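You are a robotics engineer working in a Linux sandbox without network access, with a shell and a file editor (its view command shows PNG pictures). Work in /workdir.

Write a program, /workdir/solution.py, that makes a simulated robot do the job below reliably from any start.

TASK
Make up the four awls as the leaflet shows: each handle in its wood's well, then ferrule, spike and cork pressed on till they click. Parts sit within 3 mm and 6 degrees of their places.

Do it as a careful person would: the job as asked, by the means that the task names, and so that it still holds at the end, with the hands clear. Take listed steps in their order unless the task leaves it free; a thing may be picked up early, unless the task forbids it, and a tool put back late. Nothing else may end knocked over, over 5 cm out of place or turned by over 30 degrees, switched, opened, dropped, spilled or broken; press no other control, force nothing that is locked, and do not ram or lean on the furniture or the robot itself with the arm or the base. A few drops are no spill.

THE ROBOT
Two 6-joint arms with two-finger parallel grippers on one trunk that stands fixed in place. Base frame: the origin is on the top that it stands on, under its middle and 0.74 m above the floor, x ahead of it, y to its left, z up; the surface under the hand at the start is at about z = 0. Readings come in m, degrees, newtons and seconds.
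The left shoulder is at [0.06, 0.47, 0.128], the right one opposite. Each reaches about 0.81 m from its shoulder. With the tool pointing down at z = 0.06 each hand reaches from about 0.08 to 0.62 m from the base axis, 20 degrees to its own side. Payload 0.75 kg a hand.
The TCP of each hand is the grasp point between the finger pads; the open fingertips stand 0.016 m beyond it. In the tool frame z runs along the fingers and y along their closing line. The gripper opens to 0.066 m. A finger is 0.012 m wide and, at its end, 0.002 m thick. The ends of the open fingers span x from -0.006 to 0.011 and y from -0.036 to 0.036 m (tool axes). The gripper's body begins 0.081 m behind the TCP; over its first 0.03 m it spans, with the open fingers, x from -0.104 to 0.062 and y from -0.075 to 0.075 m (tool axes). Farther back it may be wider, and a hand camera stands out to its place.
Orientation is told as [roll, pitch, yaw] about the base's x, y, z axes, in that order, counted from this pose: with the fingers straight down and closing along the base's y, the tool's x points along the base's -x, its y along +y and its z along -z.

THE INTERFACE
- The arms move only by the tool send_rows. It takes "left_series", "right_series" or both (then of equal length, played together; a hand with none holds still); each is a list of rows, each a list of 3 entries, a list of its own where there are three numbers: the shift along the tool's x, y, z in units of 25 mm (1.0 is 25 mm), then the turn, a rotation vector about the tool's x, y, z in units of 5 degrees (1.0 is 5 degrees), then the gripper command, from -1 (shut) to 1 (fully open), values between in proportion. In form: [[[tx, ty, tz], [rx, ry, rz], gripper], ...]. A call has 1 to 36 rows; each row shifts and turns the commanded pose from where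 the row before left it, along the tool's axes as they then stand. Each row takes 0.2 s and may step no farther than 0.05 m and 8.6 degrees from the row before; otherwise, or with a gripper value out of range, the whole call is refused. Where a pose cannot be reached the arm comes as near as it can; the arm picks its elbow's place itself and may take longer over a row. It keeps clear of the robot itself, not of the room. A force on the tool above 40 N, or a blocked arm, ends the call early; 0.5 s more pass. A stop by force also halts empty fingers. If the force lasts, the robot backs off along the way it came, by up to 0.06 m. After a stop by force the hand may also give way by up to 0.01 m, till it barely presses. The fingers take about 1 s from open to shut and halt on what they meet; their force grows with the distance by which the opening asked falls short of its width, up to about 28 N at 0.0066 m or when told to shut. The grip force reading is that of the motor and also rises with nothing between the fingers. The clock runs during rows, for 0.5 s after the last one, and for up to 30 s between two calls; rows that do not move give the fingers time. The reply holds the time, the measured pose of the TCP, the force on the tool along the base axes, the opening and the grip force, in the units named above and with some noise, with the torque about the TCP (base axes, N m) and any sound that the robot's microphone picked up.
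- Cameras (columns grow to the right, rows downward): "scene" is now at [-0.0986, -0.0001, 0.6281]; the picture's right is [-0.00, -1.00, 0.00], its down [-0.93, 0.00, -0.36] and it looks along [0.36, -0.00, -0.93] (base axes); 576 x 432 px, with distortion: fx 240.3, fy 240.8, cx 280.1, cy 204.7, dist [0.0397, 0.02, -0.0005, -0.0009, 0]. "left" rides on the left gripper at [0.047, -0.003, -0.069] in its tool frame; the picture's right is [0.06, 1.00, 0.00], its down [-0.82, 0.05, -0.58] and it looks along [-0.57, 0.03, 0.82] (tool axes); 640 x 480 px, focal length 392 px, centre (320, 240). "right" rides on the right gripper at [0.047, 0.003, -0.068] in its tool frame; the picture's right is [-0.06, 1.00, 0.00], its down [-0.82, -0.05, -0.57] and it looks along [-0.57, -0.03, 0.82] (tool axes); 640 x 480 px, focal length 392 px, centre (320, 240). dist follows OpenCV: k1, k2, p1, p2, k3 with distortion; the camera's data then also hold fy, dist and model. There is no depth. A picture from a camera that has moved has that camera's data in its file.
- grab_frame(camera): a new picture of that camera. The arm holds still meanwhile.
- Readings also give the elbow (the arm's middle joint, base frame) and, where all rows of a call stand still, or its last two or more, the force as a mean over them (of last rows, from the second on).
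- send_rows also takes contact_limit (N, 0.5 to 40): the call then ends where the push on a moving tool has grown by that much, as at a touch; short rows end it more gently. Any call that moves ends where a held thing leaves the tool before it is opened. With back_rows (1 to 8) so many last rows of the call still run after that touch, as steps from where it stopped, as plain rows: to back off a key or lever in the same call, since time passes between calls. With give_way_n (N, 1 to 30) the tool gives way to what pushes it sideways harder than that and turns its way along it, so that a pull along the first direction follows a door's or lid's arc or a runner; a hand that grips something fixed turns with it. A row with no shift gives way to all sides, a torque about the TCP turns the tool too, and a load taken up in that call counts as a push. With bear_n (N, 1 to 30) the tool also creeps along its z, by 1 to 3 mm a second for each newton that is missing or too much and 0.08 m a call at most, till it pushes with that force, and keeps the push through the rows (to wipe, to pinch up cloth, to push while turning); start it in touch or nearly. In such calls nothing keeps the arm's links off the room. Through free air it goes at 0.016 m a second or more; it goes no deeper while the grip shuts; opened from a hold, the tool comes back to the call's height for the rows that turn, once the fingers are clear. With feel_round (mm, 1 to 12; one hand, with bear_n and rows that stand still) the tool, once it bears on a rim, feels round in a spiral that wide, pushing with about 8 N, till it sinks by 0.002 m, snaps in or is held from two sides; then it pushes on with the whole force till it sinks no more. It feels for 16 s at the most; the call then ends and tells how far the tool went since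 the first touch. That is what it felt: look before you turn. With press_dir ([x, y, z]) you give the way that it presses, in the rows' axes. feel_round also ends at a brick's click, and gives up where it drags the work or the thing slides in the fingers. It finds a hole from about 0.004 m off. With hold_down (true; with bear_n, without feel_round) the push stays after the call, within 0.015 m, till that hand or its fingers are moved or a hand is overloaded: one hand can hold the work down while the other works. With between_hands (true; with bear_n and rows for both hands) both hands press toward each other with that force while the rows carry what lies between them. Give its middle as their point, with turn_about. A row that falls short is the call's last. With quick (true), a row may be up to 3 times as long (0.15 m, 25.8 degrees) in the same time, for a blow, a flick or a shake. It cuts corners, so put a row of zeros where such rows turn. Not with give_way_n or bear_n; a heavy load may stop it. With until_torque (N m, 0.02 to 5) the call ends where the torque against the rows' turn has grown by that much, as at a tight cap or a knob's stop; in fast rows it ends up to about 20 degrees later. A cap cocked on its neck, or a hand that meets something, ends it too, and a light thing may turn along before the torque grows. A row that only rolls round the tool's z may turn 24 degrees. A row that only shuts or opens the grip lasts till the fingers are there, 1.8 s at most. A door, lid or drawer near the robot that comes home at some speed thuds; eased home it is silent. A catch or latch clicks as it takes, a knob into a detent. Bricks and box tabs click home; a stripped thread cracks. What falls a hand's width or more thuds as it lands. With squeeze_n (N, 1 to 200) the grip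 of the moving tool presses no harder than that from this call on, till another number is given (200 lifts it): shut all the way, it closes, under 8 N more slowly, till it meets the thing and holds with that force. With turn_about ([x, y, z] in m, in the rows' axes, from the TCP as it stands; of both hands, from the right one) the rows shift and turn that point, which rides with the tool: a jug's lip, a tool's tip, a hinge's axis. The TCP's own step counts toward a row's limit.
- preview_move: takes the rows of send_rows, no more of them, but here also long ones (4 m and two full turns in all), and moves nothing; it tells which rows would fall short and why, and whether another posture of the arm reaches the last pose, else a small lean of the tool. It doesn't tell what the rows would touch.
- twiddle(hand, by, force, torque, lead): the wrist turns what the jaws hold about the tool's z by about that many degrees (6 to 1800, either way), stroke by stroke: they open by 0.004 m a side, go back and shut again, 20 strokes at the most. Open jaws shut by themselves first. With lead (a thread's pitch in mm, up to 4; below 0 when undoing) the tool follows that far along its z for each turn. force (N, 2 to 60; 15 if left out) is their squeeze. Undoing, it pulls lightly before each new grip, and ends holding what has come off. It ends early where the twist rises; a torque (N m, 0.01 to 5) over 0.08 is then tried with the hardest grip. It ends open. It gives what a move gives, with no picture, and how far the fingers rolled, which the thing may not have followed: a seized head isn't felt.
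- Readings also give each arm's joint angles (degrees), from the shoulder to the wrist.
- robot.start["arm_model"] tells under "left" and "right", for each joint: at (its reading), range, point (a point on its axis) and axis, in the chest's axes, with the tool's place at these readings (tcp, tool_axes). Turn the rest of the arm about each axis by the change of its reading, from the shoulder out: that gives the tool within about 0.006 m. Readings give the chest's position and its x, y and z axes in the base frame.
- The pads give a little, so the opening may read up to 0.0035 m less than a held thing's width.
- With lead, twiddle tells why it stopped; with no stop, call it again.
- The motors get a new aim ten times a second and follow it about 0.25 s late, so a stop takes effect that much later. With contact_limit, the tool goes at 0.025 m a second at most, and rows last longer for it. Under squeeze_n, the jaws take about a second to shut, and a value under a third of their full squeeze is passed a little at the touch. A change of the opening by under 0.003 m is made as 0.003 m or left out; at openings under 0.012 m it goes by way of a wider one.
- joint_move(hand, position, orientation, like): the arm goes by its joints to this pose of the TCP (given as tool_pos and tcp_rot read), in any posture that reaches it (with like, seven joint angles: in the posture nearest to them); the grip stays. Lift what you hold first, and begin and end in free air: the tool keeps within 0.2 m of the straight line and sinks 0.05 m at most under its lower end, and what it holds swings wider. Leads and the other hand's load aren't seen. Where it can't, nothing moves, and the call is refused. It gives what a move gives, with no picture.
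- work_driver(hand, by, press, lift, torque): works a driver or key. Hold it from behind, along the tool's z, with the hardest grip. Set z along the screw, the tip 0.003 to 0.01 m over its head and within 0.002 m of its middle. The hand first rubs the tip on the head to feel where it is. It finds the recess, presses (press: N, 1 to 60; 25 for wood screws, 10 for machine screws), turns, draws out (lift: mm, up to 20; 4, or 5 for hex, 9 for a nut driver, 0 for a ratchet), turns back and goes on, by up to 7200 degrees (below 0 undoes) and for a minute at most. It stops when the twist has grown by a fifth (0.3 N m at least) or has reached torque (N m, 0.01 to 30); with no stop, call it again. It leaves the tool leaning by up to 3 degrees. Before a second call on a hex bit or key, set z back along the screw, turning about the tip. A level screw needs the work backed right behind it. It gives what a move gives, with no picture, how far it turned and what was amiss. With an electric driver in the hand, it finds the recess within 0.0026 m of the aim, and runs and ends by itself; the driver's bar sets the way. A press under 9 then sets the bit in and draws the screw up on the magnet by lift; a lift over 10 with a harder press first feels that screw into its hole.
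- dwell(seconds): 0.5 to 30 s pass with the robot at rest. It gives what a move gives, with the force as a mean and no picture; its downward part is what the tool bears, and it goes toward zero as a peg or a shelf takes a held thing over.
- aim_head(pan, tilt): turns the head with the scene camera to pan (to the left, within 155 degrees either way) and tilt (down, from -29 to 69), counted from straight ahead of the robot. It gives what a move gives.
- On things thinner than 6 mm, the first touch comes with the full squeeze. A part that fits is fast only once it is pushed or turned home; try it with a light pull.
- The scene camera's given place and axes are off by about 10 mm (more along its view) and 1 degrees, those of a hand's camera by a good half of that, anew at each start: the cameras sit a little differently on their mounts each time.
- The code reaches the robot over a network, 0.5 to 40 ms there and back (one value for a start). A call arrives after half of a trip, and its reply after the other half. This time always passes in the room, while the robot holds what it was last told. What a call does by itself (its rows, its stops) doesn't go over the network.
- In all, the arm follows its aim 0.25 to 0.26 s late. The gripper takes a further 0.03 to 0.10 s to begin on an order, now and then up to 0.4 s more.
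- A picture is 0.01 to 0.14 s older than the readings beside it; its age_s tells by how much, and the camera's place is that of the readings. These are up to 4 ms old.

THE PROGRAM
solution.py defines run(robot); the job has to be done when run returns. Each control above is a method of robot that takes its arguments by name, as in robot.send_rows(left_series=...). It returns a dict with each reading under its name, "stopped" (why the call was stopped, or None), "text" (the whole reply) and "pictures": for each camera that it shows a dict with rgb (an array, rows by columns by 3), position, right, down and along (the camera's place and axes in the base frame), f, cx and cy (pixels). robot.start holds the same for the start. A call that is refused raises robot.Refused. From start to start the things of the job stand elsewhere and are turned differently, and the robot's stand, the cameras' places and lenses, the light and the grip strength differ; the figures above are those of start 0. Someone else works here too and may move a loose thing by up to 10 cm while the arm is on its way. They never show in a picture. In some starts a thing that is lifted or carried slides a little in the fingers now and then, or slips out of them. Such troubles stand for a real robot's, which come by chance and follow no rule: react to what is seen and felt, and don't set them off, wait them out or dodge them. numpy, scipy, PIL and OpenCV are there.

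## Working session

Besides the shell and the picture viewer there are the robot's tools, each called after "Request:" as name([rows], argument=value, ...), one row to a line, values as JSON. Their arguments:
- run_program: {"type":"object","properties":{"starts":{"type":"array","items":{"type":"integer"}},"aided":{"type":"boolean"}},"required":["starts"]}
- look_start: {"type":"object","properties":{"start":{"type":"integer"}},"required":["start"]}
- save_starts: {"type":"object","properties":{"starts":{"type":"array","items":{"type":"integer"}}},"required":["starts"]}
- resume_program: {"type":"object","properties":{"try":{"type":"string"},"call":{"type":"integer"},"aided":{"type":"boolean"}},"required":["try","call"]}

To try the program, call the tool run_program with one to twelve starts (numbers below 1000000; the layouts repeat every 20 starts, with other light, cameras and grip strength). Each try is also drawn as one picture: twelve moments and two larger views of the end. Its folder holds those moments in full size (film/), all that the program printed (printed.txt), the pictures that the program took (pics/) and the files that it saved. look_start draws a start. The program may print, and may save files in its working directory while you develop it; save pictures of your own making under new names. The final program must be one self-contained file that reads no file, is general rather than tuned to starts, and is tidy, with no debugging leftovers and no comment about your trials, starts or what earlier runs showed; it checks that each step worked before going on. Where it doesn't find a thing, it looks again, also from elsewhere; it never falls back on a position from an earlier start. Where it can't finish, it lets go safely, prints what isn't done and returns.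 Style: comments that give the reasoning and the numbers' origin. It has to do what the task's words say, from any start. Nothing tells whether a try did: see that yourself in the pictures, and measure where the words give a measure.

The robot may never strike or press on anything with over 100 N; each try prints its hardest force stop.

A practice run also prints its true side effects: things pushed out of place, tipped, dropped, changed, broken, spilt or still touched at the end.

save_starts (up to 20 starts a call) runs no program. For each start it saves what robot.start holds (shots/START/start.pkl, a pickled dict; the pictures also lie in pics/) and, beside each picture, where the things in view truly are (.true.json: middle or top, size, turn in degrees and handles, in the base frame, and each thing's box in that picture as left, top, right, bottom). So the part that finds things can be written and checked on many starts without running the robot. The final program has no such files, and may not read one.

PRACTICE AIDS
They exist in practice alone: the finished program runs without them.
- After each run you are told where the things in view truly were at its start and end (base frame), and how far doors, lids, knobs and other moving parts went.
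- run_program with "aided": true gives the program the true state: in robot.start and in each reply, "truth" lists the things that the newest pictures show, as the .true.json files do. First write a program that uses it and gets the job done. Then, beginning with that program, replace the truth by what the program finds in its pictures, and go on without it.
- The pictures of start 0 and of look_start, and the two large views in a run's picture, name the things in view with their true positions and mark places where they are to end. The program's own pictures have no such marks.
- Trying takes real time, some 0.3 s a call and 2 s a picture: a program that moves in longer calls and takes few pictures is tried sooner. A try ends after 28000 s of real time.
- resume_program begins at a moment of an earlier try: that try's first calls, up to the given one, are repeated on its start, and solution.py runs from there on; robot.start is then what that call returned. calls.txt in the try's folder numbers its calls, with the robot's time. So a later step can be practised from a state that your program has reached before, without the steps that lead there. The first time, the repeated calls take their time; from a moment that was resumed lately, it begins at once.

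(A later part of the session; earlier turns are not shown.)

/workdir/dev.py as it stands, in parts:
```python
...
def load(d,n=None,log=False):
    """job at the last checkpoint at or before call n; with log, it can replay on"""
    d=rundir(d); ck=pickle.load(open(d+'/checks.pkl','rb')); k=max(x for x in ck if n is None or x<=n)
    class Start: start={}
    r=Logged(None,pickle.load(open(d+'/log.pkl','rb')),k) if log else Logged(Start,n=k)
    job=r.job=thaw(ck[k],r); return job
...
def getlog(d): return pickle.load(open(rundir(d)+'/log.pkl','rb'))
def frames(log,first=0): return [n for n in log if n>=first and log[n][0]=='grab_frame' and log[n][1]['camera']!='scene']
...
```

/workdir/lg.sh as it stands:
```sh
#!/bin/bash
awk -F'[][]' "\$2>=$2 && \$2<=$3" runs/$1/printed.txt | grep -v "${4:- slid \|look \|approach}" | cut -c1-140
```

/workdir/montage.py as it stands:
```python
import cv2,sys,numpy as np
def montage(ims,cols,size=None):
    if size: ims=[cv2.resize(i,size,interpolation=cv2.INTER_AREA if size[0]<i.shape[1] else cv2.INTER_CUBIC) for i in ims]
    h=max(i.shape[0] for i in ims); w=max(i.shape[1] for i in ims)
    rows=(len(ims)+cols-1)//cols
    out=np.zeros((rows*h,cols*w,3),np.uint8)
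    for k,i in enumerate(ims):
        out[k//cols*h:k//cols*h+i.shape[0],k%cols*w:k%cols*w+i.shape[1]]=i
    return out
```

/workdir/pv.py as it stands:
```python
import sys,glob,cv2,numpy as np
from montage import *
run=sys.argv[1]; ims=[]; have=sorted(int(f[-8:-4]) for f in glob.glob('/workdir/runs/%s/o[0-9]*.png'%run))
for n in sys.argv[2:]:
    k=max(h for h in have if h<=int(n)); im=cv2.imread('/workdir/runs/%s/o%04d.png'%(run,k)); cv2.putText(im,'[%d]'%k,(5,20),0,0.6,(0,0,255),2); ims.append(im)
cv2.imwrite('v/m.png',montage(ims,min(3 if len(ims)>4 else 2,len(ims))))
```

```bash
cd /workdir && sed -n 175,417p src/c_vision.py; python pv.py 038_start13 202 204 215 217
```

```text
    return Edged(edges, solids)


RACK = rack_shape()

# The loose block that the spikes stand in, and the leaflet's folded card, measured like the rack.
# The block's origin is under its middle; the leaflet's is in the middle of its front foot.
BLOCK_HALF, BLOCK_HEIGHT = np.array([0.025, 0.08]), 0.028
BLOCK_HOLES = np.array([[0, y, 0.006] for y in (0.06, 0.02, -0.02, -0.06)])
BLOCK = Edged([(side, (-1, -0.3, 0)) for side in rectangle(-BLOCK_HALF, BLOCK_HALF, BLOCK_HEIGHT - 0.0012, 0.003)],
              [Convex(box_corners([*-BLOCK_HALF, 0], [*BLOCK_HALF, BLOCK_HEIGHT - 0.0016]))])
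LEAFLET = Edged([(segment(a, b, count), (-1, 0, 0)) for a, b, count in (((0.02, 0.2, 0.062), (0, 0.2, 0.007), 20),
                                                                        ((0, 0.2, 0.007), (0, -0.2, 0.007), 50),
                                                                        ((0, -0.2, 0.007), (0.02, -0.2, 0.062), 20))],
                [Convex([(x, y, z) for x, z in ((-0.006, 0), (0.0965, 0.28), (0.2, 0)) for y in (-0.22, 0.22)])])
# The window behind the leaflet, and the neighbours' leaflets to either side. The origin is under the
# leaflet's front foot, in line with the rack.
WALLS = Compound([Convex(box_corners(*ends)) for ends in (((0.21, -1, -0.1), (0.6, 1, 1)), ((-0.1, 0.7, 0), (0.3, 1, 0.3)),
                                                          ((-0.1, -1, 0), (0.3, -0.7, 0.3)))])

# The parts' profiles were fitted to their outlines in close pictures. Gloss shifts the edges of metal, so those count less.
HANDLE = Turned([(0, 0), (12.5, 0), (15.7, 1.6), (16.9, 6), (17, 20), (17, 29), (16.4, 34), (12.8, 44), (10, 53),
                 (10.2, 57), (11.4, 62), (11.1, 64), (10.6, 66, "sharp"), (6.25, 66), (6.25, 79), (5.5, 80), (3.5, 80),
                 (2.65, 79, "sharp"), (2.65, 56), (0, 56)], 30)
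FERRULE = Turned([(7.1, 0), (8.05, 0), (8.42, 0.3), (8.42, 13.7), (8.05, 14), (7.1, 14), (6.7, 13.5), (6.6, 0.5)], 15)
SPIKE = Turned([(0, 0), (2, 0), (2.46, 0.5), (2.46, 66), (1.9, 78), (0.4, 92), (0, 92)], 10)
CORK = Turned([(0, 15), (2.7, 15), (2.7, 1.2), (3.8, 0, "sharp"), (8.1, 0, "sharp"), (8.7, 1.2), (7.5, 22.8), (6.9, 24, "sharp"),
               (0, 24)], 15)


# ---------------------------------------------------------------- pictures and fitting

class Body:
    """A shape at a pose. With a parent, the pose is in the parent's frame and rides along."""

    def __init__(self, shape, T, parent=None):
        self.shape, self.T, self.parent = shape, T, parent
        self.covariance = None  # of its twist, after the last fit

    @property
    def world(self):
        return self.T if self.parent is None else self.parent.world @ self.T

    @world.setter
    def world(self, T):
        self.T = T if self.parent is None else inverse(self.parent.world) @ T

    def rides_on(self, other):
        return self is other or (self.parent is not None and self.parent.rides_on(other))

    def hides(self, eye, points):
        back = inverse(self.world)
        return self.shape.hides(apply(back, eye), apply(back, points))


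def camera_pose(shot):
    return pose(shot["position"], nearest_rotation(np.transpose([shot["right"], shot["down"], shot["along"]])))


class Picture:
    """A picture, freed of lens distortion, and the body that is its camera."""

    def __init__(self, shot, camera):
        self.camera, self.f = camera, shot["f"]
        self.centre = np.array([shot["cx"], shot["cy"]]) - 0.5  # pixel middles have whole numbers
        rgb = np.ascontiguousarray(shot["rgb"])
        if "dist" in shot:
            lens, plain = (np.array([[self.f, 0, self.centre[0]], [0, fy, self.centre[1]], [0, 0, 1]])
                           for fy in (shot["fy"], self.f))
            rgb = cv2.undistort(rgb, lens, np.asarray(shot["dist"], float), None, plain)
        self.rgb = rgb.astype(np.float32)
        self.size = np.array(rgb.shape[1::-1])

    @property
    def eye(self):
        return self.camera.world[:3, 3]

    def project(self, points):
        """Pixels and depths of points in the world."""
        x = apply(inverse(self.camera.world), points)
        return x[..., :2] / np.maximum(x[..., 2:], 1e-3) * self.f + self.centre, x[..., 2]

    def rays(self, pixels):
        xy = (np.asarray(pixels, float) - self.centre) / self.f
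        return np.concatenate([xy, np.ones_like(xy[..., :1])], -1) @ self.camera.world[:3, :3].T

    def on_level(self, pixels, z):
        rays = self.rays(pixels)
        return self.eye + rays * (z - self.eye[2]) / rays[..., 2:]

    def inside(self, pixels, border=4):
        return ((pixels > border) & (pixels < self.size - 1 - border)).all(-1)

    def sample(self, pixels, image=None):
        pixels = pixels.astype(np.float32)
        return cv2.remap(self.rgb if image is None else image, pixels[..., 0], pixels[..., 1],
                         cv2.INTER_LINEAR, borderMode=cv2.BORDER_REPLICATE)

    def silhouette(self, shape, T, corner, size):
        """A mask of the shape at this pose, in a window of the picture."""
        mask = np.zeros(size[::-1], np.uint8)
        for piece in shape.pieces:
            pixels = np.round((self.project(apply(T, piece))[0] - corner) * 16).astype(np.int32)
            cv2.fillConvexPoly(mask, cv2.convexHull(pixels), 1, shift=4)
        return mask

    def outline(self, body, blockers):
        """The body's edge points in view: world places, pixels, normals in the picture, the pixels
        that each moves along its normal for a shift in the world, and the colour steps."""
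        T = body.world
        points, normals, steps = body.shape.outline(apply(inverse(T), self.eye))
        points, normals = apply(T, points), normals @ T[:3, :3].T
        pixels, depth = self.project(points)
        keep = self.inside(pixels) & (depth > 0.02)
        for other in blockers:
            if other is not body and keep.any():
                # An edge within 2 pixels of something nearer is as good as hidden.
                aside = normals[keep] * (2 * depth[keep, None] / self.f)
                keep[keep] = ~(other.hides(self.eye, points[keep] + aside) | other.hides(self.eye, points[keep] - aside))
        flat = (normals @ self.camera.world[:3, :3])[:, :2]
        gain = normals * (self.f / (np.maximum(depth, 1e-3) * (np.linalg.norm(flat, axis=1) + 1e-9)))[:, None]
        return points[keep], pixels[keep], unit(flat)[keep], gain[keep], steps[keep]

    def edges(self, pixels, normals, steps, reach):
        """How far along each normal the edge lies, and its contrast against the local brightness."""
        s = np.arange(-2 * round(reach) - 5, 2 * round(reach) + 6) / 2
        line = pixels[:, None] + s[:, None] * normals[:, None]
        along = np.c_[-normals[:, 1], normals[:, 0]][:, None]
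        cut = sum(self.sample(line + k * along) for k in (-1, 0, 1)) / 3
        slope = 2 * gaussian_filter1d(cut, 1.4, axis=1, order=1)
        known = steps.any(1)[:, None]
        rise = np.where(known, np.einsum("nkc,nc->nk", slope, steps), np.linalg.norm(slope, axis=2))
        contrast = rise / (gaussian_filter1d(cut.mean(2), 4, axis=1) + 20)
        peak = (rise[:, 4:-4] >= rise[:, 3:-5]) & (rise[:, 4:-4] > rise[:, 5:-3])
        # Beyond a clear contrast, nearness counts for more than strength.
        merit = np.where(peak, np.tanh(contrast[:, 4:-4] / 0.12), 0) * np.exp(-0.5 * (s[4:-4] / (0.8 * reach)) ** 2)
        k, i = merit.argmax(1) + 4, np.arange(len(pixels))
        a, b, c = rise[i, k - 1], rise[i, k], rise[i, k + 1]
        offset = s[k] + 0.5 * np.clip(0.5 * (a - c) / np.minimum(a - 2 * b + c, -1e-6), -1, 1)
        return offset, np.where(merit.max(1) > 0, contrast[i, k], 0)

    def gradients(self, blur):
        smooth = np.log(cv2.GaussianBlur(self.rgb, (0, 0), blur) + 20)
        return np.stack([cv2.Sobel(smooth, cv2.CV_32F, *d) / 8 for d in ((1, 0), (0, 1))], 2) * blur

    def search(self, body, blockers, reach, variants=(None,), blur=1.5):
        """Slides the body's outline over the picture, for each of some poses of it. Returns the
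        best score (0 to 1) and the world pose that goes with it."""
        field, kept, best = self.gradients(blur), body.T, (-1.0, body.world)
        stride = max(1, int(blur))
        grid = np.arange(-(int(reach) // stride), int(reach) // stride + 1) * stride
        shifts = np.stack(np.meshgrid(grid, grid), -1).reshape(-1, 2)
        for variant in variants:
            if variant is not None:
                body.world = variant
            points, pixels, normals, _, steps = self.outline(body, blockers)
            if len(points) >= 12:
                pick = np.linspace(0, len(points) - 1, min(len(points), 120)).astype(int)
                at = np.clip(np.round(pixels[pick]).astype(int) + shifts[:, None], 0, self.size - 1)
                slope = field[at[..., 1], at[..., 0]]
                nx, ny = normals[pick].T[:, :, None].astype(np.float32)
                across = slope[..., 0, :] * nx + slope[..., 1, :] * ny
                if steps.any():
                    rise = (across * steps[pick].astype(np.float32)).sum(2)
                else:
                    lengthwise = slope[..., 1, :] * nx - slope[..., 0, :] * ny
                    rise = np.linalg.norm(across, axis=2) - np.linalg.norm(lengthwise, axis=2)
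                score = np.tanh(rise / 0.08).mean(1) * (1 - 0.15 * (shifts ** 2).sum(1) / (reach ** 2 + 1))
                if score.max() > best[0]:
                    middle, depth = self.project(points.mean(0))
                    moved = (self.rays(middle + shifts[score.argmax()]) - self.rays(middle)) * depth
                    best = score.max(), shifted(body.world, moved)
            body.T = kept
        return best


def carry(offset):
    """Turns a twist about one point into the same motion about a point that lies offset from it."""
    A = np.eye(6)
    A[:3, 3:] = np.cross(np.eye(3), offset).T
    return A


def spread(shift, tilt, axes=np.eye(3), pivot=np.zeros(3)):
    """Inverse covariance of a body's twist, from standard deviations (mm, degrees) along these axes
    that hold for a pivot, given as an offset from the body's origin."""
    info = np.zeros((6, 6))
    info[:3, :3] = axes @ np.diag(1 / (np.broadcast_to(shift, 3) * MM) ** 2) @ axes.T
    info[3:, 3:] = axes @ np.diag(1 / (np.broadcast_to(tilt, 3) * DEG) ** 2) @ axes.T
    return carry(pivot).T @ info @ carry(pivot)


# Of an outline's points in view: the share that lie on an edge, their number, and how exactly they lie there (0 to 1).
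Quality = namedtuple("Quality", "share count closeness")


def fit(views, free, blockers, reaches=(6, 4, 3, 2, 2)):
    """Moves bodies until their outlines lie on the edges in the pictures.

    views: (picture, body) pairs. free: (body, expected world pose, inverse covariance) for each
    body that may move, hands included. Returns the quality of each view, and the covariance of all the twists."""
    bodies = [body for body, _, _ in free]
    expected = [T if body.parent is None else inverse(body.parent.world) @ T for body, T, _ in free]
    size = 6 * len(free)
    swell = np.zeros(len(views))  # blur and gloss make an outline look a little fat or thin
    for reach in reaches:
        prior = np.diag(np.r_[np.zeros(size), np.full(len(views), 1 / 0.3 ** 2)])
        pull = np.r_[np.zeros(size), -swell]
        for k, (body, _, info) in enumerate(free):
            prior[6 * k:6 * k + 6, 6 * k:6 * k + 6] = info
            goal = expected[k] if body.parent is None else body.parent.world @ expected[k]
            pull[6 * k:6 * k + 6] = twist_to(body.world, goal)
        rows, misses, weights, quality = [np.zeros((0, len(pull)))], [[]], [[]], []
        for v, (picture, body) in enumerate(views):
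            points, pixels, normals, gain, steps = picture.outline(body, blockers)
            if len(points) < 6:
                quality.append(Quality(0.0, 0, 0.0))
                continue
            miss, contrast = picture.edges(pixels + swell[v] * normals, normals, steps, reach)
            J = np.zeros((len(points), len(pull)))
            J[:, size + v] = 1
            for k, mover in enumerate(bodies):
                sign = int(body.rides_on(mover)) - int(picture.camera.rides_on(mover))
                if sign:
                    J[:, 6 * k:6 * k + 6] = sign * np.c_[gain, np.cross(points - mover.world[:3, 3], gain)]
            found = (contrast > 0.025) & (np.abs(miss) < 1.0)
            quality.append(Quality(found.mean(), len(found), (found * np.exp(-(miss / 0.7) ** 2)).mean()))
            rows.append(J)
            misses.append(miss)
            # Neighbouring points err alike, so a view counts as a limited number of 0.35 pixel each.
            weights.append(np.clip((contrast - 0.015) / 0.05, 0, 1) * min(1, body.shape.trust / len(points)) / 0.35 ** 2)
        J, miss, weight = np.vstack(rows), np.concatenate(misses), np.concatenate(weights)
        step = np.zeros(len(pull))
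        for width in reach * np.array([1.0, 0.6, 0.4, 0.25, 0.25]):
            w = weight / (1 + ((miss - J @ step) / width) ** 2) ** 2
            normal = prior + J.T @ (J * w[:, None])
            step = np.linalg.solve(normal, prior @ pull + J.T @ (w * miss))
        moved = [nudged(body.world, step[6 * k:6 * k + 6]) for k, body in enumerate(bodies)]
        moved = [T if body.parent is None else inverse(body.parent.world) @ T for body, T in zip(bodies, moved)]
        for body, T in zip(bodies, moved):
            body.T = T
        swell += step[size:]
    return quality, np.linalg.inv(normal)[:size, :size]
```

View /workdir/v/m.png

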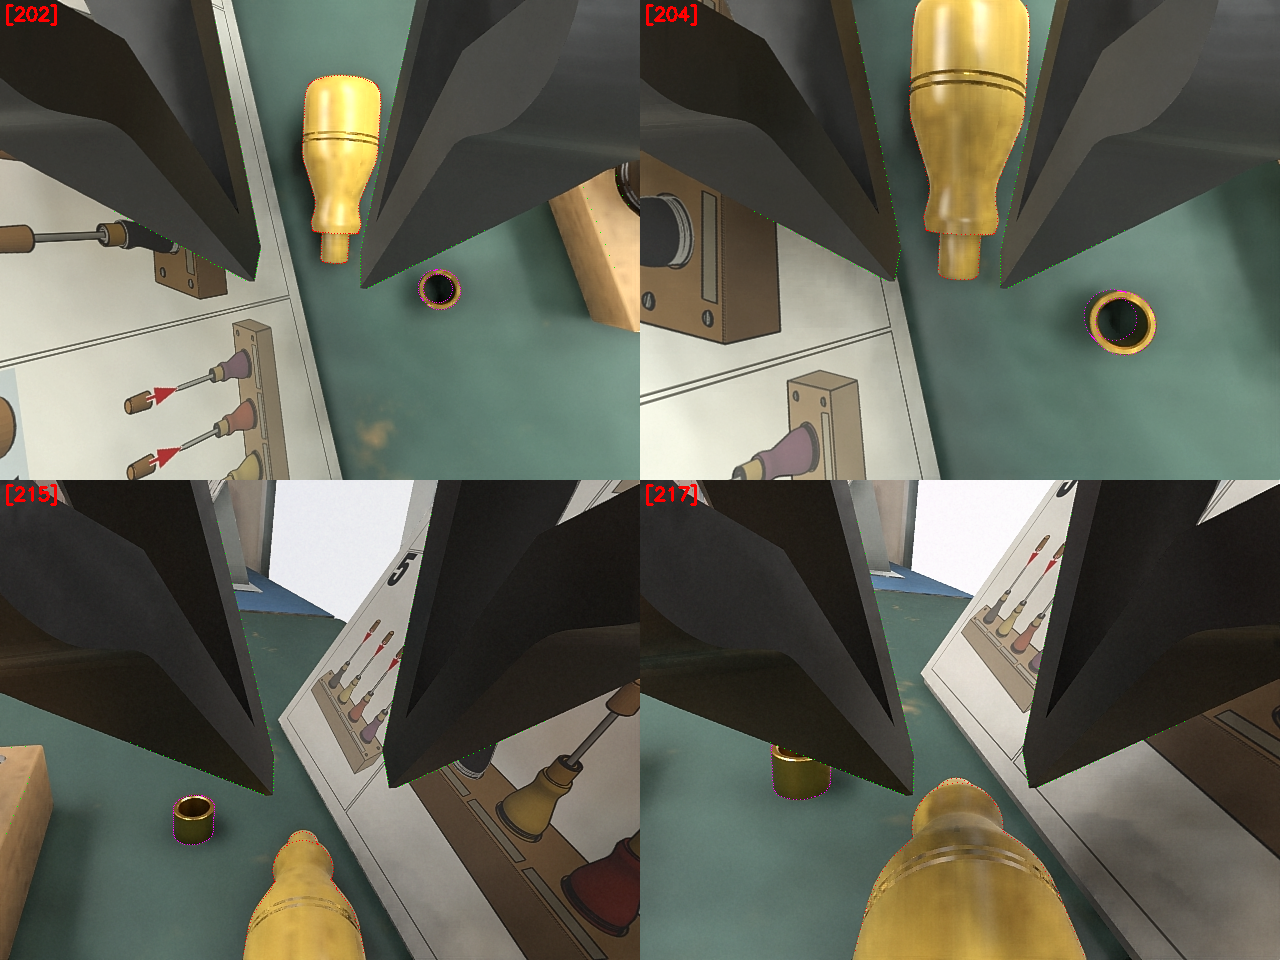

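```bash
cd /workdir && ./lg.sh 038_start14 195 330 " slid \|look " | grep -E "plan|costs|grip|approach|see |drag|pinch|SETB|new|forget" | cut -c1-180 | head -50;  python pv.py 038_start14 201 205 222 231 
```

```text
[195] forget handle [273.6 405.1  83.4]
[201] new handle PURPLEHEART [209.7 378.9  39.8] 43.68 [  0.9   0.7   0.7 169.0   0.5]
[201] costs [1.0] 1
[201] plan handle [209.7 378.9  39.8] left 0.99 30 to [ 367.5 -108.7]
[205] see handle 0.93
[205] approach handle True [-45.0  42.1 -62.7   9.5 -57.6 -45.1]
[205] SETBACK the handle was not where it had been
[208] costs [99.0] 225
[208] plan handle [192.7 396.2  14.7] left inf -150 to [ 367.5 -108.7]
[208] drag left 0.84 [-0.2  0.1 -1.0] [40.0  0.0  0.0]
[211] see handle 0.94
[211] approach handle True [-0.4  1.0 -0.1  0.0  0.1 -0.2]
[213] see handle 0.87
[213] approach handle False [-0.4  0.2  0.2 -0.1 -0.6  0.4]
[215] pinch 29.10
[219] costs [7.3] 225
[219] plan handle [231.9 397.4  14.8] left 7.27 -110 to [ 367.5 -108.7]
[222] see handle 0.91
[222] approach handle True [  3.3   9.8   0.2   4.4   0.0 -23.2]
[222] SETBACK the handle was not where it had been
[225] costs [7.8] 225
[225] plan handle [233.4 397.1  14.7] left 7.78 -110 to [ 367.5 -108.7]
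[228] see handle 0.89
[228] approach handle True [ 0.2 -0.3 -0.1 -0.0 -0.2 -0.1]
[230] see handle 0.89
[230] approach handle False [-0.4  0.0 -0.0 -0.1 -0.1  0.3]
[232] grip handle 14.30
[234] SETBACK the fingers missed the handle
[237] costs [9.4] 225
[237] plan handle [233.3 396.9  14.7] left 9.39 -130 to [ 367.5 -108.7]
[240] see handle 0.87
[240] approach handle True [ 1.6 -0.1  0.0 -0.0  0.0  0.1]
[242] see handle 0.89
[242] approach handle False [ 0.0  0.2  0.0  0.1  0.1 -0.2]
[244] grip handle 17.40
[246] SETBACK the fingers missed the handle
[249] costs [11.0] 225
[249] plan handle [235.0 397.0  14.6] left 11.00 -110 to [ 367.5 -108.7]
[252] see handle 0.84
[252] approach handle True [ 2.0  0.9 -0.1 -0.8 -0.7  2.9]
[254] see handle 0.89
[254] approach handle False [0.2 0.1 0.0 0.0 0.1 0.0]
[256] grip handle 17.40
[258] SETBACK the fingers missed the handle
[261] costs [12.6] 225
[261] plan handle [237.7 399.2  14.9] left 12.59 -135 to [ 367.5 -108.7]
[264] see handle 0.92
[264] approach handle True [ 0.5 -1.0  0.0 -0.2  0.5  2.0]
[266] see handle 0.89
[266] approach handle False [-0.1 -0.1 -0.0 -0.2 -0.4  0.4]
```

View /workdir/v/m.png

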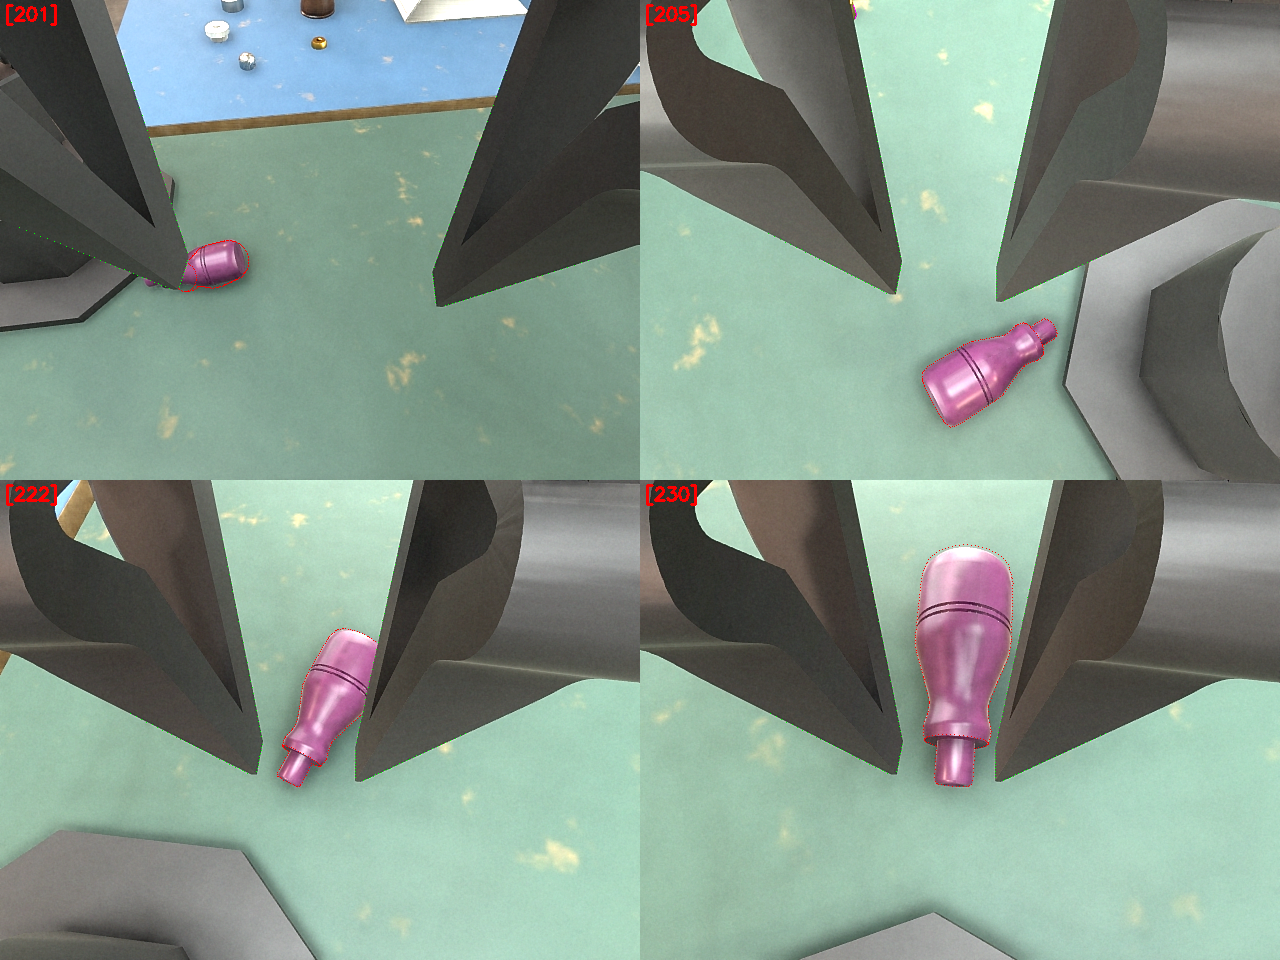

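```bash
cd /workdir && ./lg.sh 038_start14 306 335 " slid \|look " | grep -E "plan|stop|grip|held|SETB|new|forget|dipped" | cut -c1-180 | head -30; ./lg.sh 038_start0 415 445 " slid \|look " | cut -c1-150;  python pv.py 038_start0 441 623 626 721 724 783 
```

```text
[306] SETBACK the fingers missed the handle
[309] plan handle [242.5 108.7  15.2] left 5.13 55 to [ 367.5 -108.7]
[319] grip handle 11.40
[322] held 0.92 [ 0.4 -0.7 -2.0  0.6 -0.2  0.5]
[322] stop True [ 367.5 -108.7   10.0] [0.0 0.0 1.0] 3.29 q [-49.0  59.8  43.9 -54.0  60.1  85.9]
[326] held searched 0.87 0.86
[326] held 0.86 [-1.4 -2.7 -0.3 -1.1  0.8 -0.0]
[328] held 0.84 [ 0.1  0.4 -0.0  0.2 -0.0 -0.0]
[330] held 0.88 [ 0.1  0.2 -0.1  0.2 -0.0  0.0]
[332] held 0.86 [ 0.0  0.1 -0.1  0.1 -0.0  0.0]
[415] grip spike 3.70
[418] DROPPED spike [ 378.8 -290.0  116.4]
[420] SETBACK dropped on purpose
[424] stop True [318.1 136.6  66.1] [-0.0 -0.0  1.0] 0.99 q [67.0 52.8 43.3  1.0 48.8 -4.0]
[427] base 0.76 [ -0.2  96.5 -22.3] [-0.0  0.1]
[427] held searched 0.57 0.58
[427] held 0.57 [-0.2 -0.3 -0.2 -0.1  0.1 -0.0]
[427] TRUTH unmodelled steel spike [309.0 110.0 138.0] 1
[429] base 0.79 [  0.1  97.5 -21.8] [0.1 0.2]
[429] held searched 0.38 0.30
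[429] held 0.38 [0.0 0.0 0.0 0.0 0.0 0.0]
[429] line up [ 0.4  2.1 -0.3] axis [-0.1  0.2]
[429] TRUTH unmodelled steel spike [317.0 130.0 101.0] 10
[430] trimmed [ 0.5 -0.9 -3.3]
[431] trimmed [-0.9 -0.8  2.5]
[432] trimmed [-0.2 -0.9  1.7]
[433] !! stopped in row 7 (right hand): the held thing left the tool; the commanded pose is now the measured one None
[433] SETBACK stopped in row 7 (right hand): the held thing left the tool; the commanded pose is now the measured one
[435] forget spike [317.8 138.0 135.1]
[441] TRUTH unmodelled steel spike [259.0  52.0  27.0] 57
```

View /workdir/v/m.png

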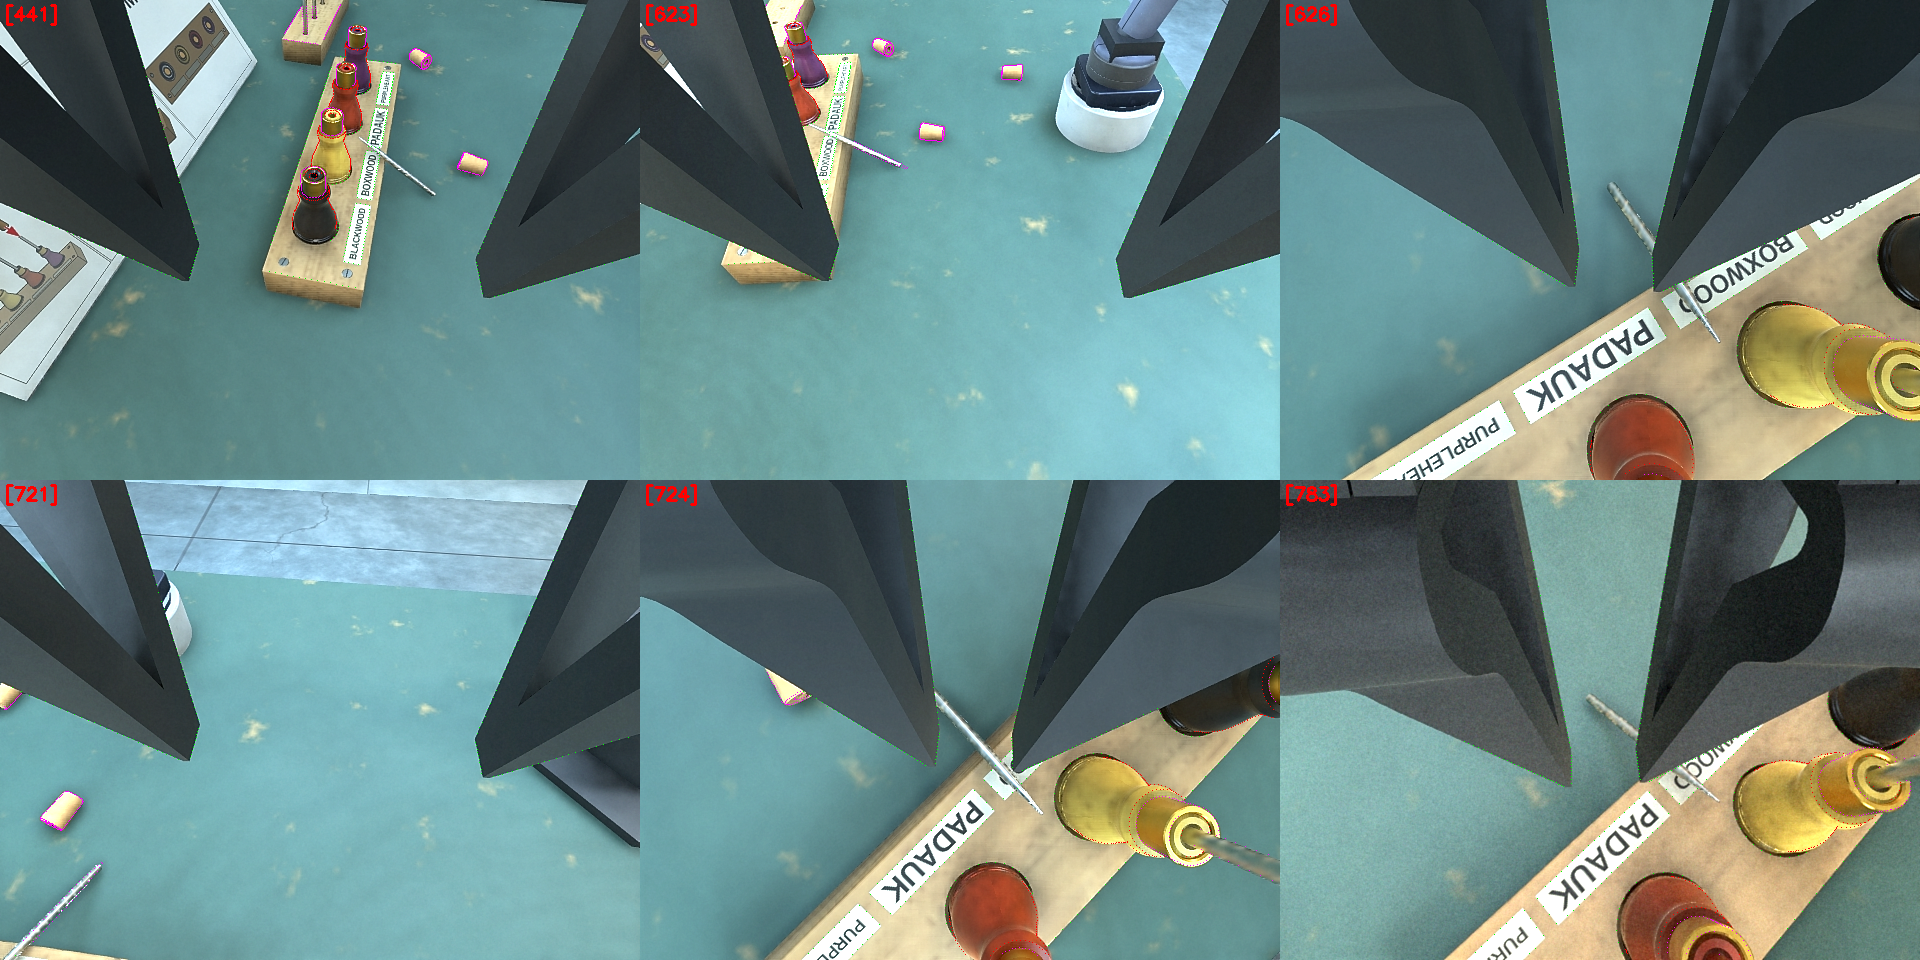

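```bash
cd /workdir && grep -H -E "left the tool|not between the fingers|thud" runs/0[23][0-7]*/printed.txt runs/02[89]*/printed.txt | cut -c1-190 | sort -u | head -20; ls runs | sed 's/_start/ /' | awk '{a[$1]=a[$1]" "$2} END{for(k in a) print k, a[k]}' | sort | tail -12
```

```text
runs/033_start1/printed.txt:[775] !! None thud
runs/034_start0/printed.txt:Setback: stopped in row 23 (left hand): the held thing left the tool; the commanded pose is now the measured one
runs/034_start0/printed.txt:[615] !! stopped in row 23 (left hand): the held thing left the tool; the commanded pose is now the measured one None
runs/034_start0/printed.txt:[615] SETBACK stopped in row 23 (left hand): the held thing left the tool; the commanded pose is now the measured one
runs/034_start2/printed.txt:Setback: stopped in row 9 (left hand): the held thing left the tool; the commanded pose is now the measured one
runs/034_start2/printed.txt:[90] !! stopped in row 9 (left hand): the held thing left the tool; the commanded pose is now the measured one None
runs/034_start2/printed.txt:[90] SETBACK stopped in row 9 (left hand): the held thing left the tool; the commanded pose is now the measured one
runs/036_start8/printed.txt:<run_path>.Setback: stopped in row 21 (left hand): the held thing left the tool; the commanded pose is now the measured one
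runs/036_start8/printed.txt:Setback: stopped in row 21 (left hand): the held thing left the tool; the commanded pose is now the measured one
runs/036_start8/printed.txt:Setback: stopped in row 4 (left hand): the held thing left the tool; the commanded pose is now the measured one
runs/036_start8/printed.txt:[245] !! stopped in row 4 (left hand): the held thing left the tool; the commanded pose is now the measured one None
runs/036_start8/printed.txt:[245] SETBACK stopped in row 4 (left hand): the held thing left the tool; the commanded pose is now the measured one
runs/036_start8/printed.txt:[615] !! stopped in row 21 (left hand): the held thing left the tool; the commanded pose is now the measured one thud
runs/036_start8/printed.txt:[615] SETBACK stopped in row 21 (left hand): the held thing left the tool; the commanded pose is now the measured one
027  0 1 2 3 4 5 6 7 8 9
028  10 11 12 13 14 15 16 17 18 19
029  6
030  0
031  16
032  0 1
033  0 1
034  0 2 6 8
035  10 16 3 8
036  1 10 3 8
037  11 12 4 5 7 9
038  0 13 14 15
```

```bash
cd /workdir && cat src/e_room.py
```

```text
# ---------------------------------------------------------------- obstacles and paths

def edge_points(corners, pairs, spacing):
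    return np.vstack([segment(corners[a], corners[b], int(length(corners[a] - corners[b]) / spacing) + 2, 0, 1)[0]
                      for a, b in pairs])


BOX_EDGES = [(a, a + bit) for bit in (1, 2, 4) for a in range(8) if not a & bit]
# The gripper's body, measured in one hand's pictures of the other: a bar that carries the fingers, and a block
# that stands out opposite the camera.
PALM = [Convex(box_corners(*ends) * MM) for ends in (((-35, -75, -151), (32, 75, -77)), ((-106, -25, -151), (0, 25, -88)))]
PALM_POINTS = np.unique(np.vstack([edge_points(box.corners, BOX_EDGES, 0.04) for box in PALM]).round(5), axis=0)
# A finger as a wedge from its tip to the body; y counts from the pad.
FINGER = Convex(np.array([[x, y, z] for xs, ys, z in (((-3, 9), (0, 2), 16.4), ((-38, 31), (0, 40), -77))
                          for x in xs for y in ys]) * MM)
FINGER_POINTS = np.unique(edge_points(FINGER.corners, [(0, 4), (1, 5), (2, 6), (3, 7)], 0.012).round(5), axis=0)


class Room:
    """Everything that an arm can run into: solids (bodies made of convex pieces) and balls."""

    def __init__(self, arms, fixtures, parts):
        self.arms, self.fixtures, self.parts = arms, fixtures, parts

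    @property
    def solids(self):
        return self.fixtures + [part for part in self.parts if not len(part.kind.balls)]

    @staticmethod
    def links(arm, q):
        """Balls along the forearm, at the wrist and round the camera: centres and radii."""
        _, elbow, wrist = arm.chain.frames(q + arm.errors[:6])
        centres = [elbow + (wrist - elbow) * k for k in np.linspace(0, 1, 7)]
        centres += [apply(arm.pose_at(q), p) for p in ([0, 0, -0.16], [0.052, 0, -0.078])]
        return np.stack(centres, -2), np.r_[np.full(8, 0.055), 0.02]

    def robot_balls(self, arm, other_arm=True):
        """The head's mast, the arms' bases and the other arm, as (x, y, z, radius)."""
        balls = [[0, 0, 0.015, 0.055]] + [[-0.13 * z, 0, z, 0.048] for z in np.arange(0.05, 0.6, 0.04)]
        for other in self.arms:
            balls += [[*other.chain.shoulder[:2], z, radius] for z, radius in ((-0.03, 0.115), (0.05, 0.075), (0.12, 0.08))]
            if other is not arm and other_arm:
                balls += [*np.column_stack(self.links(other, other.q)), [*apply(other.hand.T, [-0.02, 0, -0.08]), 0.14]]
        return np.array(balls)

    def outer_points(self, arm, T, opening, load):
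        """Balls on the fingers, the palm (which counts as 3 mm larger) and the load: centres and radii."""
        fingers = np.vstack([(FINGER_POINTS + [0, opening / 2, 0]) * [1, side, 1] for side in (1, -1)])
        own = np.vstack([np.c_[fingers, np.zeros(len(fingers))], np.c_[PALM_POINTS, np.full(len(PALM_POINTS), 3 * MM)], load])
        return apply(T, own[:, :3]), own[:, 3]

    def clearance(self, arm, q, opening, skip=(), landing=False):
        """The least distance between the arm, at each of these angles, and anything but skip. A landing is
        planned ahead: the other arm will have made way, and fingers and load may near the table."""
        T = arm.pose_at(q)
        balls = np.vstack([self.robot_balls(arm, not landing)]
                          + [part.balls(part.world) for part in self.parts if part not in skip and part is not arm.held])
        load = arm.held.balls(arm.held.T) if arm.held and not landing else np.zeros((0, 4))
        own, links = self.outer_points(arm, T, opening, load), self.links(arm, q)
        points, radii = np.concatenate([own[0], links[0]], 1), np.r_[own[1], links[1]]
        gaps = [(points[..., 2] - radii)[:, 2 * len(FINGER_POINTS) if landing else 0:]]
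        # Only what comes near the box round all the points can matter.
        lo, hi = points.min(0).min(0), points.max(0).max(0)
        balls = balls[length(np.clip(balls[:, :3], lo, hi) - balls[:, :3]) < balls[:, 3] + 0.11]
        for body in self.solids:
            for solid in body.shape.solids if body not in skip else []:
                planes = solid.planes @ inverse(body.world)
                if (box_corners(lo, hi) @ planes[:, :3].T + planes[:, 3]).min(0).max() < 0.11:
                    gaps.append((planes[:, :3] @ points.reshape(-1, 3).T + planes[:, 3:]).max(0).reshape(len(q), -1) - radii)
        rounded = slice(len(own[1]) - len(load), None)
        between = cdist(points[:, rounded].reshape(-1, 3), balls[:, :3]).reshape(*points[:, rounded].shape[:2], len(balls)) - balls[:, 3]
        local = apply(inverse(T), balls[:, :3])
        local[..., 1] = np.abs(local[..., 1])
        gaps += [between.min(2, initial=1) - radii[rounded], FINGER.distance(local - [0, opening / 2, 0]) - balls[:, 3]]
        gaps += [box.distance(local) - balls[:, 3] - 3 * MM for box in PALM]
        return np.min([gap.min(1, initial=1) for gap in gaps], axis=0)

    def route(self, arm, goal):
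        """Corners of a path to the goal angles. Swinging the shoulder back lifts the hand nearly straight
        up and is possible in any posture, so paths rise that way, cross over and come down again."""
        def raised(q, angle):
            return q - np.array([0, min(angle * DEG, q[1] - arm.LOW[1]), 0, 0, 0, 0])

        def tightness(corners):
            """By how much the path falls short of 25 mm clearance, and of a height at which it passes over
            any loose thing (0.1 m at most) that has not been seen; near its ends, less will do."""
            q = np.vstack([np.linspace(a, b, int(np.abs(b - a).max() / (1.5 * DEG)) + 2) for a, b in zip(corners, corners[1:])])
            T, gap = arm.pose_at(q), self.clearance(arm, q, arm.opening)
            points, radii = self.outer_points(arm, T, arm.opening, arm.held.balls(arm.held.T) if arm.held else np.zeros((0, 4)))
            height, tcp = (points[..., 2] - radii).min(1), T[:, :3, 3]
            wanted = np.min([gap[end] + 0.15 * length(tcp - tcp[end]) for end in (0, -1)], axis=0)
            lofty = np.min([height[end] + length((tcp - tcp[end])[:, :2]) for end in (0, -1)], axis=0)
            return max((np.minimum(wanted, 0.025) - gap).max(), (np.minimum(lofty, 0.11) - height).max() / 2)

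        rises = sorted(((a, b) for a in (0, 6, 13, 22, 34) for b in (0, 6, 13, 22, 34)), key=sum)
        routes = [[raised(arm.q, a), raised(goal, b)] for a, b in rises]
        drawn_in = [np.r_[q[0], np.radians([-25, 110]), (arm.q[3:] + goal[3:]) / 2] for q in (arm.q, goal)]
        routes += [[raised(arm.q, a), *drawn_in, raised(goal, b)] for a, b in rises if a and b]
        best = None
        for corners in routes:
            corners = [arm.q] + [b for a, b in zip([arm.q, *corners], [*corners, goal]) if np.abs(b - a).max() > 1e-6]
            short = tightness(corners) if len(corners) > 1 else 0
            if best is None or short < best[0] - 1 * MM:
                best = short, corners[1:]
            if short < 2 * MM:
                break
        if best[0] > 12 * MM:
            raise Setback("there was no free path")
        return best[1]

    def travel(self, arm, goal):
        """Takes the hand to a pose by a free path, after the other arm has made way."""
        for other in self.arms:
            if other is not arm and np.abs(other.q - self.home(other)).max() > 8 * DEG:
                self.park(other)
        arm.correct(None)
        arm.swing(self.route(arm, arm.solve(goal)) or [arm.q])
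        arm.get_in_step()

    @staticmethod
    def home(arm):
        """Drawn in before its own shoulder, clear of the other arm's work and of the head's view."""
        return arm.chain.solve(pose(arm.chain.shoulder + [0.2, 0, 0.14], attitude(0, 0)))

    def park(self, arm):
        arm.correct(None)
        arm.swing(self.route(arm, self.home(arm)) or [arm.q])
```

```bash
cd /workdir && for a in "034_start0 605 625" "034_start2 82 100" "036_start8 605 622" "033_start1 768 780"; do set -- $a; echo == $a; ./lg.sh $1 $2 $3 | grep -E "plan|stop|grip|held|TRUTH|forget|thud|new" | cut -c1-130 | head -9; done; python - <<'EOF'
import pickle
for d,n in (('034_start0',615),('034_start2',90),('036_start8',615)):
    log=pickle.load(open('runs/%s/log.pkl'%d,'rb'))
    for k in range(n-5,n+1):
        name,kw,r=log[k]
        if name!='grab_frame': print(d,k,name,len(kw.get('left_series',[])),r['t'],r['left_tool_pos'],r['left_opening'])
EOF
```

```text
== 034_start0 605 625
[610] grip cork 14.90
[613] held 0.92 [-0.7  0.5  1.2 -0.1 -0.3  1.1]
[613] stop False [209.4 138.4   8.7] [ 0.3  1.0 -0.0] 6.98 q [ -66.4   26.8  101.1    4.6   59.6 -145.6]
[615] !! stopped in row 23 (left hand): the held thing left the tool; the commanded pose is now the measured one None
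[615] SETBACK stopped in row 23 (left hand): the held thing left the tool; the commanded pose is now the measured one
[616] forget cork [206.7 134.2  58.1]
[620] new cork None [207.8 122.0  12.0] True [  1.0   1.0   0.9 125.0   0.8]
[620] plan cork [207.8 122.0  12.0] left 0.00 0 to [318.0  72.1]
== 034_start2 82 100
[88] grip handle 11.40
[90] !! stopped in row 9 (left hand): the held thing left the tool; the commanded pose is now the measured one None
[90] SETBACK stopped in row 9 (left hand): the held thing left the tool; the commanded pose is now the measured one
[91] forget handle [309.7  78.7  91.5]
[95] TRUTH unmodelled boxwood handle [267.0  54.0  33.0] 60
== 036_start8 605 622
[611] grip cork 15.30
[614] held 0.94 [-0.1  0.3  1.5  0.1 -0.1  0.3]
[614] stop False [184.4 150.9   8.7] [ 0.3  1.0 -0.0] 6.47 q [-71.3  24.2 105.7   7.4  56.1  36.4]
[615] !! stopped in row 21 (left hand): the held thing left the tool; the commanded pose is now the measured one thud
[615] SETBACK stopped in row 21 (left hand): the held thing left the tool; the commanded pose is now the measured one
== 033_start1 768 780
[769] held 0.86 [ 0.0  0.0 -0.0  0.0  0.0 -0.0]
[771] held 0.87 [ 0.0 -0.0 -0.1 -0.1  0.1 -0.0]
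[773] held 0.86 [-0.0 -0.0  0.2  0.1 -0.3  0.0]
[775] !! None thud
[776] press plan left 0.28 5.00
[776] press plan right 2.35 45.00
[780] new cork None [484.5 263.6   8.3] False [  0.9   0.9   1.0 105.0   0.9]
[780] press plan left 0.82 0.00
[780] press plan right 2.14 40.00
034_start0 610 send_rows 3 1208.1 [0.1821, 0.0169, 0.0216] 0.0149
034_start0 611 send_rows 6 1209.9 [0.1811, 0.0172, 0.0273] 0.0149
034_start0 612 send_rows 11 1212.7 [0.1974, 0.0139, 0.0717] 0.0149
034_start0 614 send_rows 36 1221.0 [0.2074, 0.0868, 0.1322] 0.0149
034_start0 615 send_rows 24 1226.4 [0.2068, 0.1393, 0.0695] 0.0
034_start2 86 send_rows 8 181.7 [0.3116, 0.0558, 0.0861] 0.0255
034_start2 87 send_rows 8 183.8 [0.3134, 0.0556, 0.0867] 0.0255
034_start2 88 send_rows 3 185.1 [0.3133, 0.0555, 0.0868] 0.0114
034_start2 89 send_rows 6 186.8 [0.3138, 0.0554, 0.091] 0.0114
034_start2 90 send_rows 10 189.5 [0.3115, 0.07, 0.1356] 0.0
036_start8 610 send_rows 8 1091.1 [0.4346, 0.0461, 0.0178] 0.0288
036_start8 611 send_rows 3 1092.6 [0.4346, 0.0458, 0.0179] 0.0153
036_start8 612 send_rows 6 1094.3 [0.4344, 0.0458, 0.0227] 0.0153
036_start8 613 send_rows 10 1096.9 [0.4367, 0.0576, 0.0665] 0.0153
036_start8 615 send_rows 23 1102.2 [0.191, 0.1697, 0.0674] 0.0
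```

```bash
cd /workdir && cp -r src old/src_1000 && cat ed.py && cat src/a_geom.py | sed -n 1,102p | grep -E "^def |^import|^from|^class" && python - <<'EOF'
from dev import *
for d,a,b,nm in (('038_start14',681,720,'spike'),('038_start0',435,480,'spike'),('038_start13',1,1857,'spike'),('038_start13',910,1000,'ferrule'),('034_start2',91,130,'boxwood')):
    log=getlog(d); out=[]
    for n in frames(log,a):
        if n<=b:
            for t in log[n][2].get('truth') or []:
                if nm in t['name'] and t['tilt']>20: out.append(n); last=t
    print(d,out[:14],{k:last[k] for k in last if k!='name'})
EOF
python pv.py 038_start14 686 689 692 695
```

```text
def sub(f,a,b,n=1):
    s=open(f).read(); assert s.count(a)>=1,(f,a); assert n!=1 or s.count(a)==1,(f,a,s.count(a)); open(f,'w').write(s.replace(a,b))
def between(f,a,b,new):
    s=open(f).read(); assert s.count(a)==1,(f,a,s.count(a)); i=s.index(a); j=s.index(b,i) if b else len(s); open(f,'w').write(s[:i]+new+s[j:])
A,B,C,D,E,F,G,H,I=['src/'+n for n in 'a_geom.py b_chain.py c_vision.py d_arm.py e_room.py f_find.py g_bench.py h_plan.py i_job.py'.split()]
from collections import namedtuple
from contextlib import contextmanager, suppress
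from itertools import permutations, product
import cv2
import numpy as np
from scipy.ndimage import gaussian_filter1d
from scipy.optimize import linear_sum_assignment
from scipy.spatial import ConvexHull
from scipy.spatial.distance import cdist
from scipy.spatial.transform import Rotation
class Setback(Exception):
def length(v):
def unit(v):
def turn(rotvec):
def about(axis, angle):
def pose(p=(0, 0, 0), R=np.eye(3)):
def inverse(T):
def apply(T, points):
def shifted(T, d):
def nudged(T, twist):
def twist_to(A, B):
def angle_between(a, b):
def rotation_onto(a, b):
def nearest_rotation(M):
def heading(azimuth):
def azimuth_of(v):
def attitude(azimuth, lean):
038_start14 [686, 689, 692, 696, 700, 703, 707, 710, 714, 717, 720] {'centre': [0.31, -0.259, 0.03], 'size': [0.005, 0.005, 0.092], 'yaw': -13.0, 'tilt': 90, 'foot_top_z': [0.027, 0.034]}
038_start0 [441, 444, 447, 451, 454, 458, 461, 465, 469, 473, 477] {'centre': [0.259, 0.052, 0.027], 'size': [0.005, 0.005, 0.092], 'yaw': -121.0, 'tilt': 57, 'foot_top_z': [-0.001, 0.055]}
038_start13 [1281, 1283, 1288, 1291, 1293, 1298, 1306, 1309, 1311, 1321, 1324, 1326, 1332, 1335] {'centre': [0.172, -0.255, 0.002], 'size': [0.005, 0.005, 0.092], 'yaw': 117.0, 'tilt': 90, 'foot_top_z': [-0.001, 0.006]}
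038_start13 [917, 919, 924, 927, 929, 933, 940, 943, 945, 961, 964, 966, 973, 976] {'centre': [0.342, 0.102, 0.009], 'size': [0.016, 0.016, 0.014], 'yaw': -43.0, 'tilt': 90, 'foot_top_z': [-0.003, 0.02]}
034_start2 [95, 97, 99, 102, 105, 108, 110, 113, 115, 118, 120, 123, 125, 127] {'centre': [0.267, 0.054, 0.033], 'size': [0.034, 0.034, 0.08], 'yaw': -60.0, 'tilt': 60, 'foot_top_z': [-0.006, 0.071]}
```

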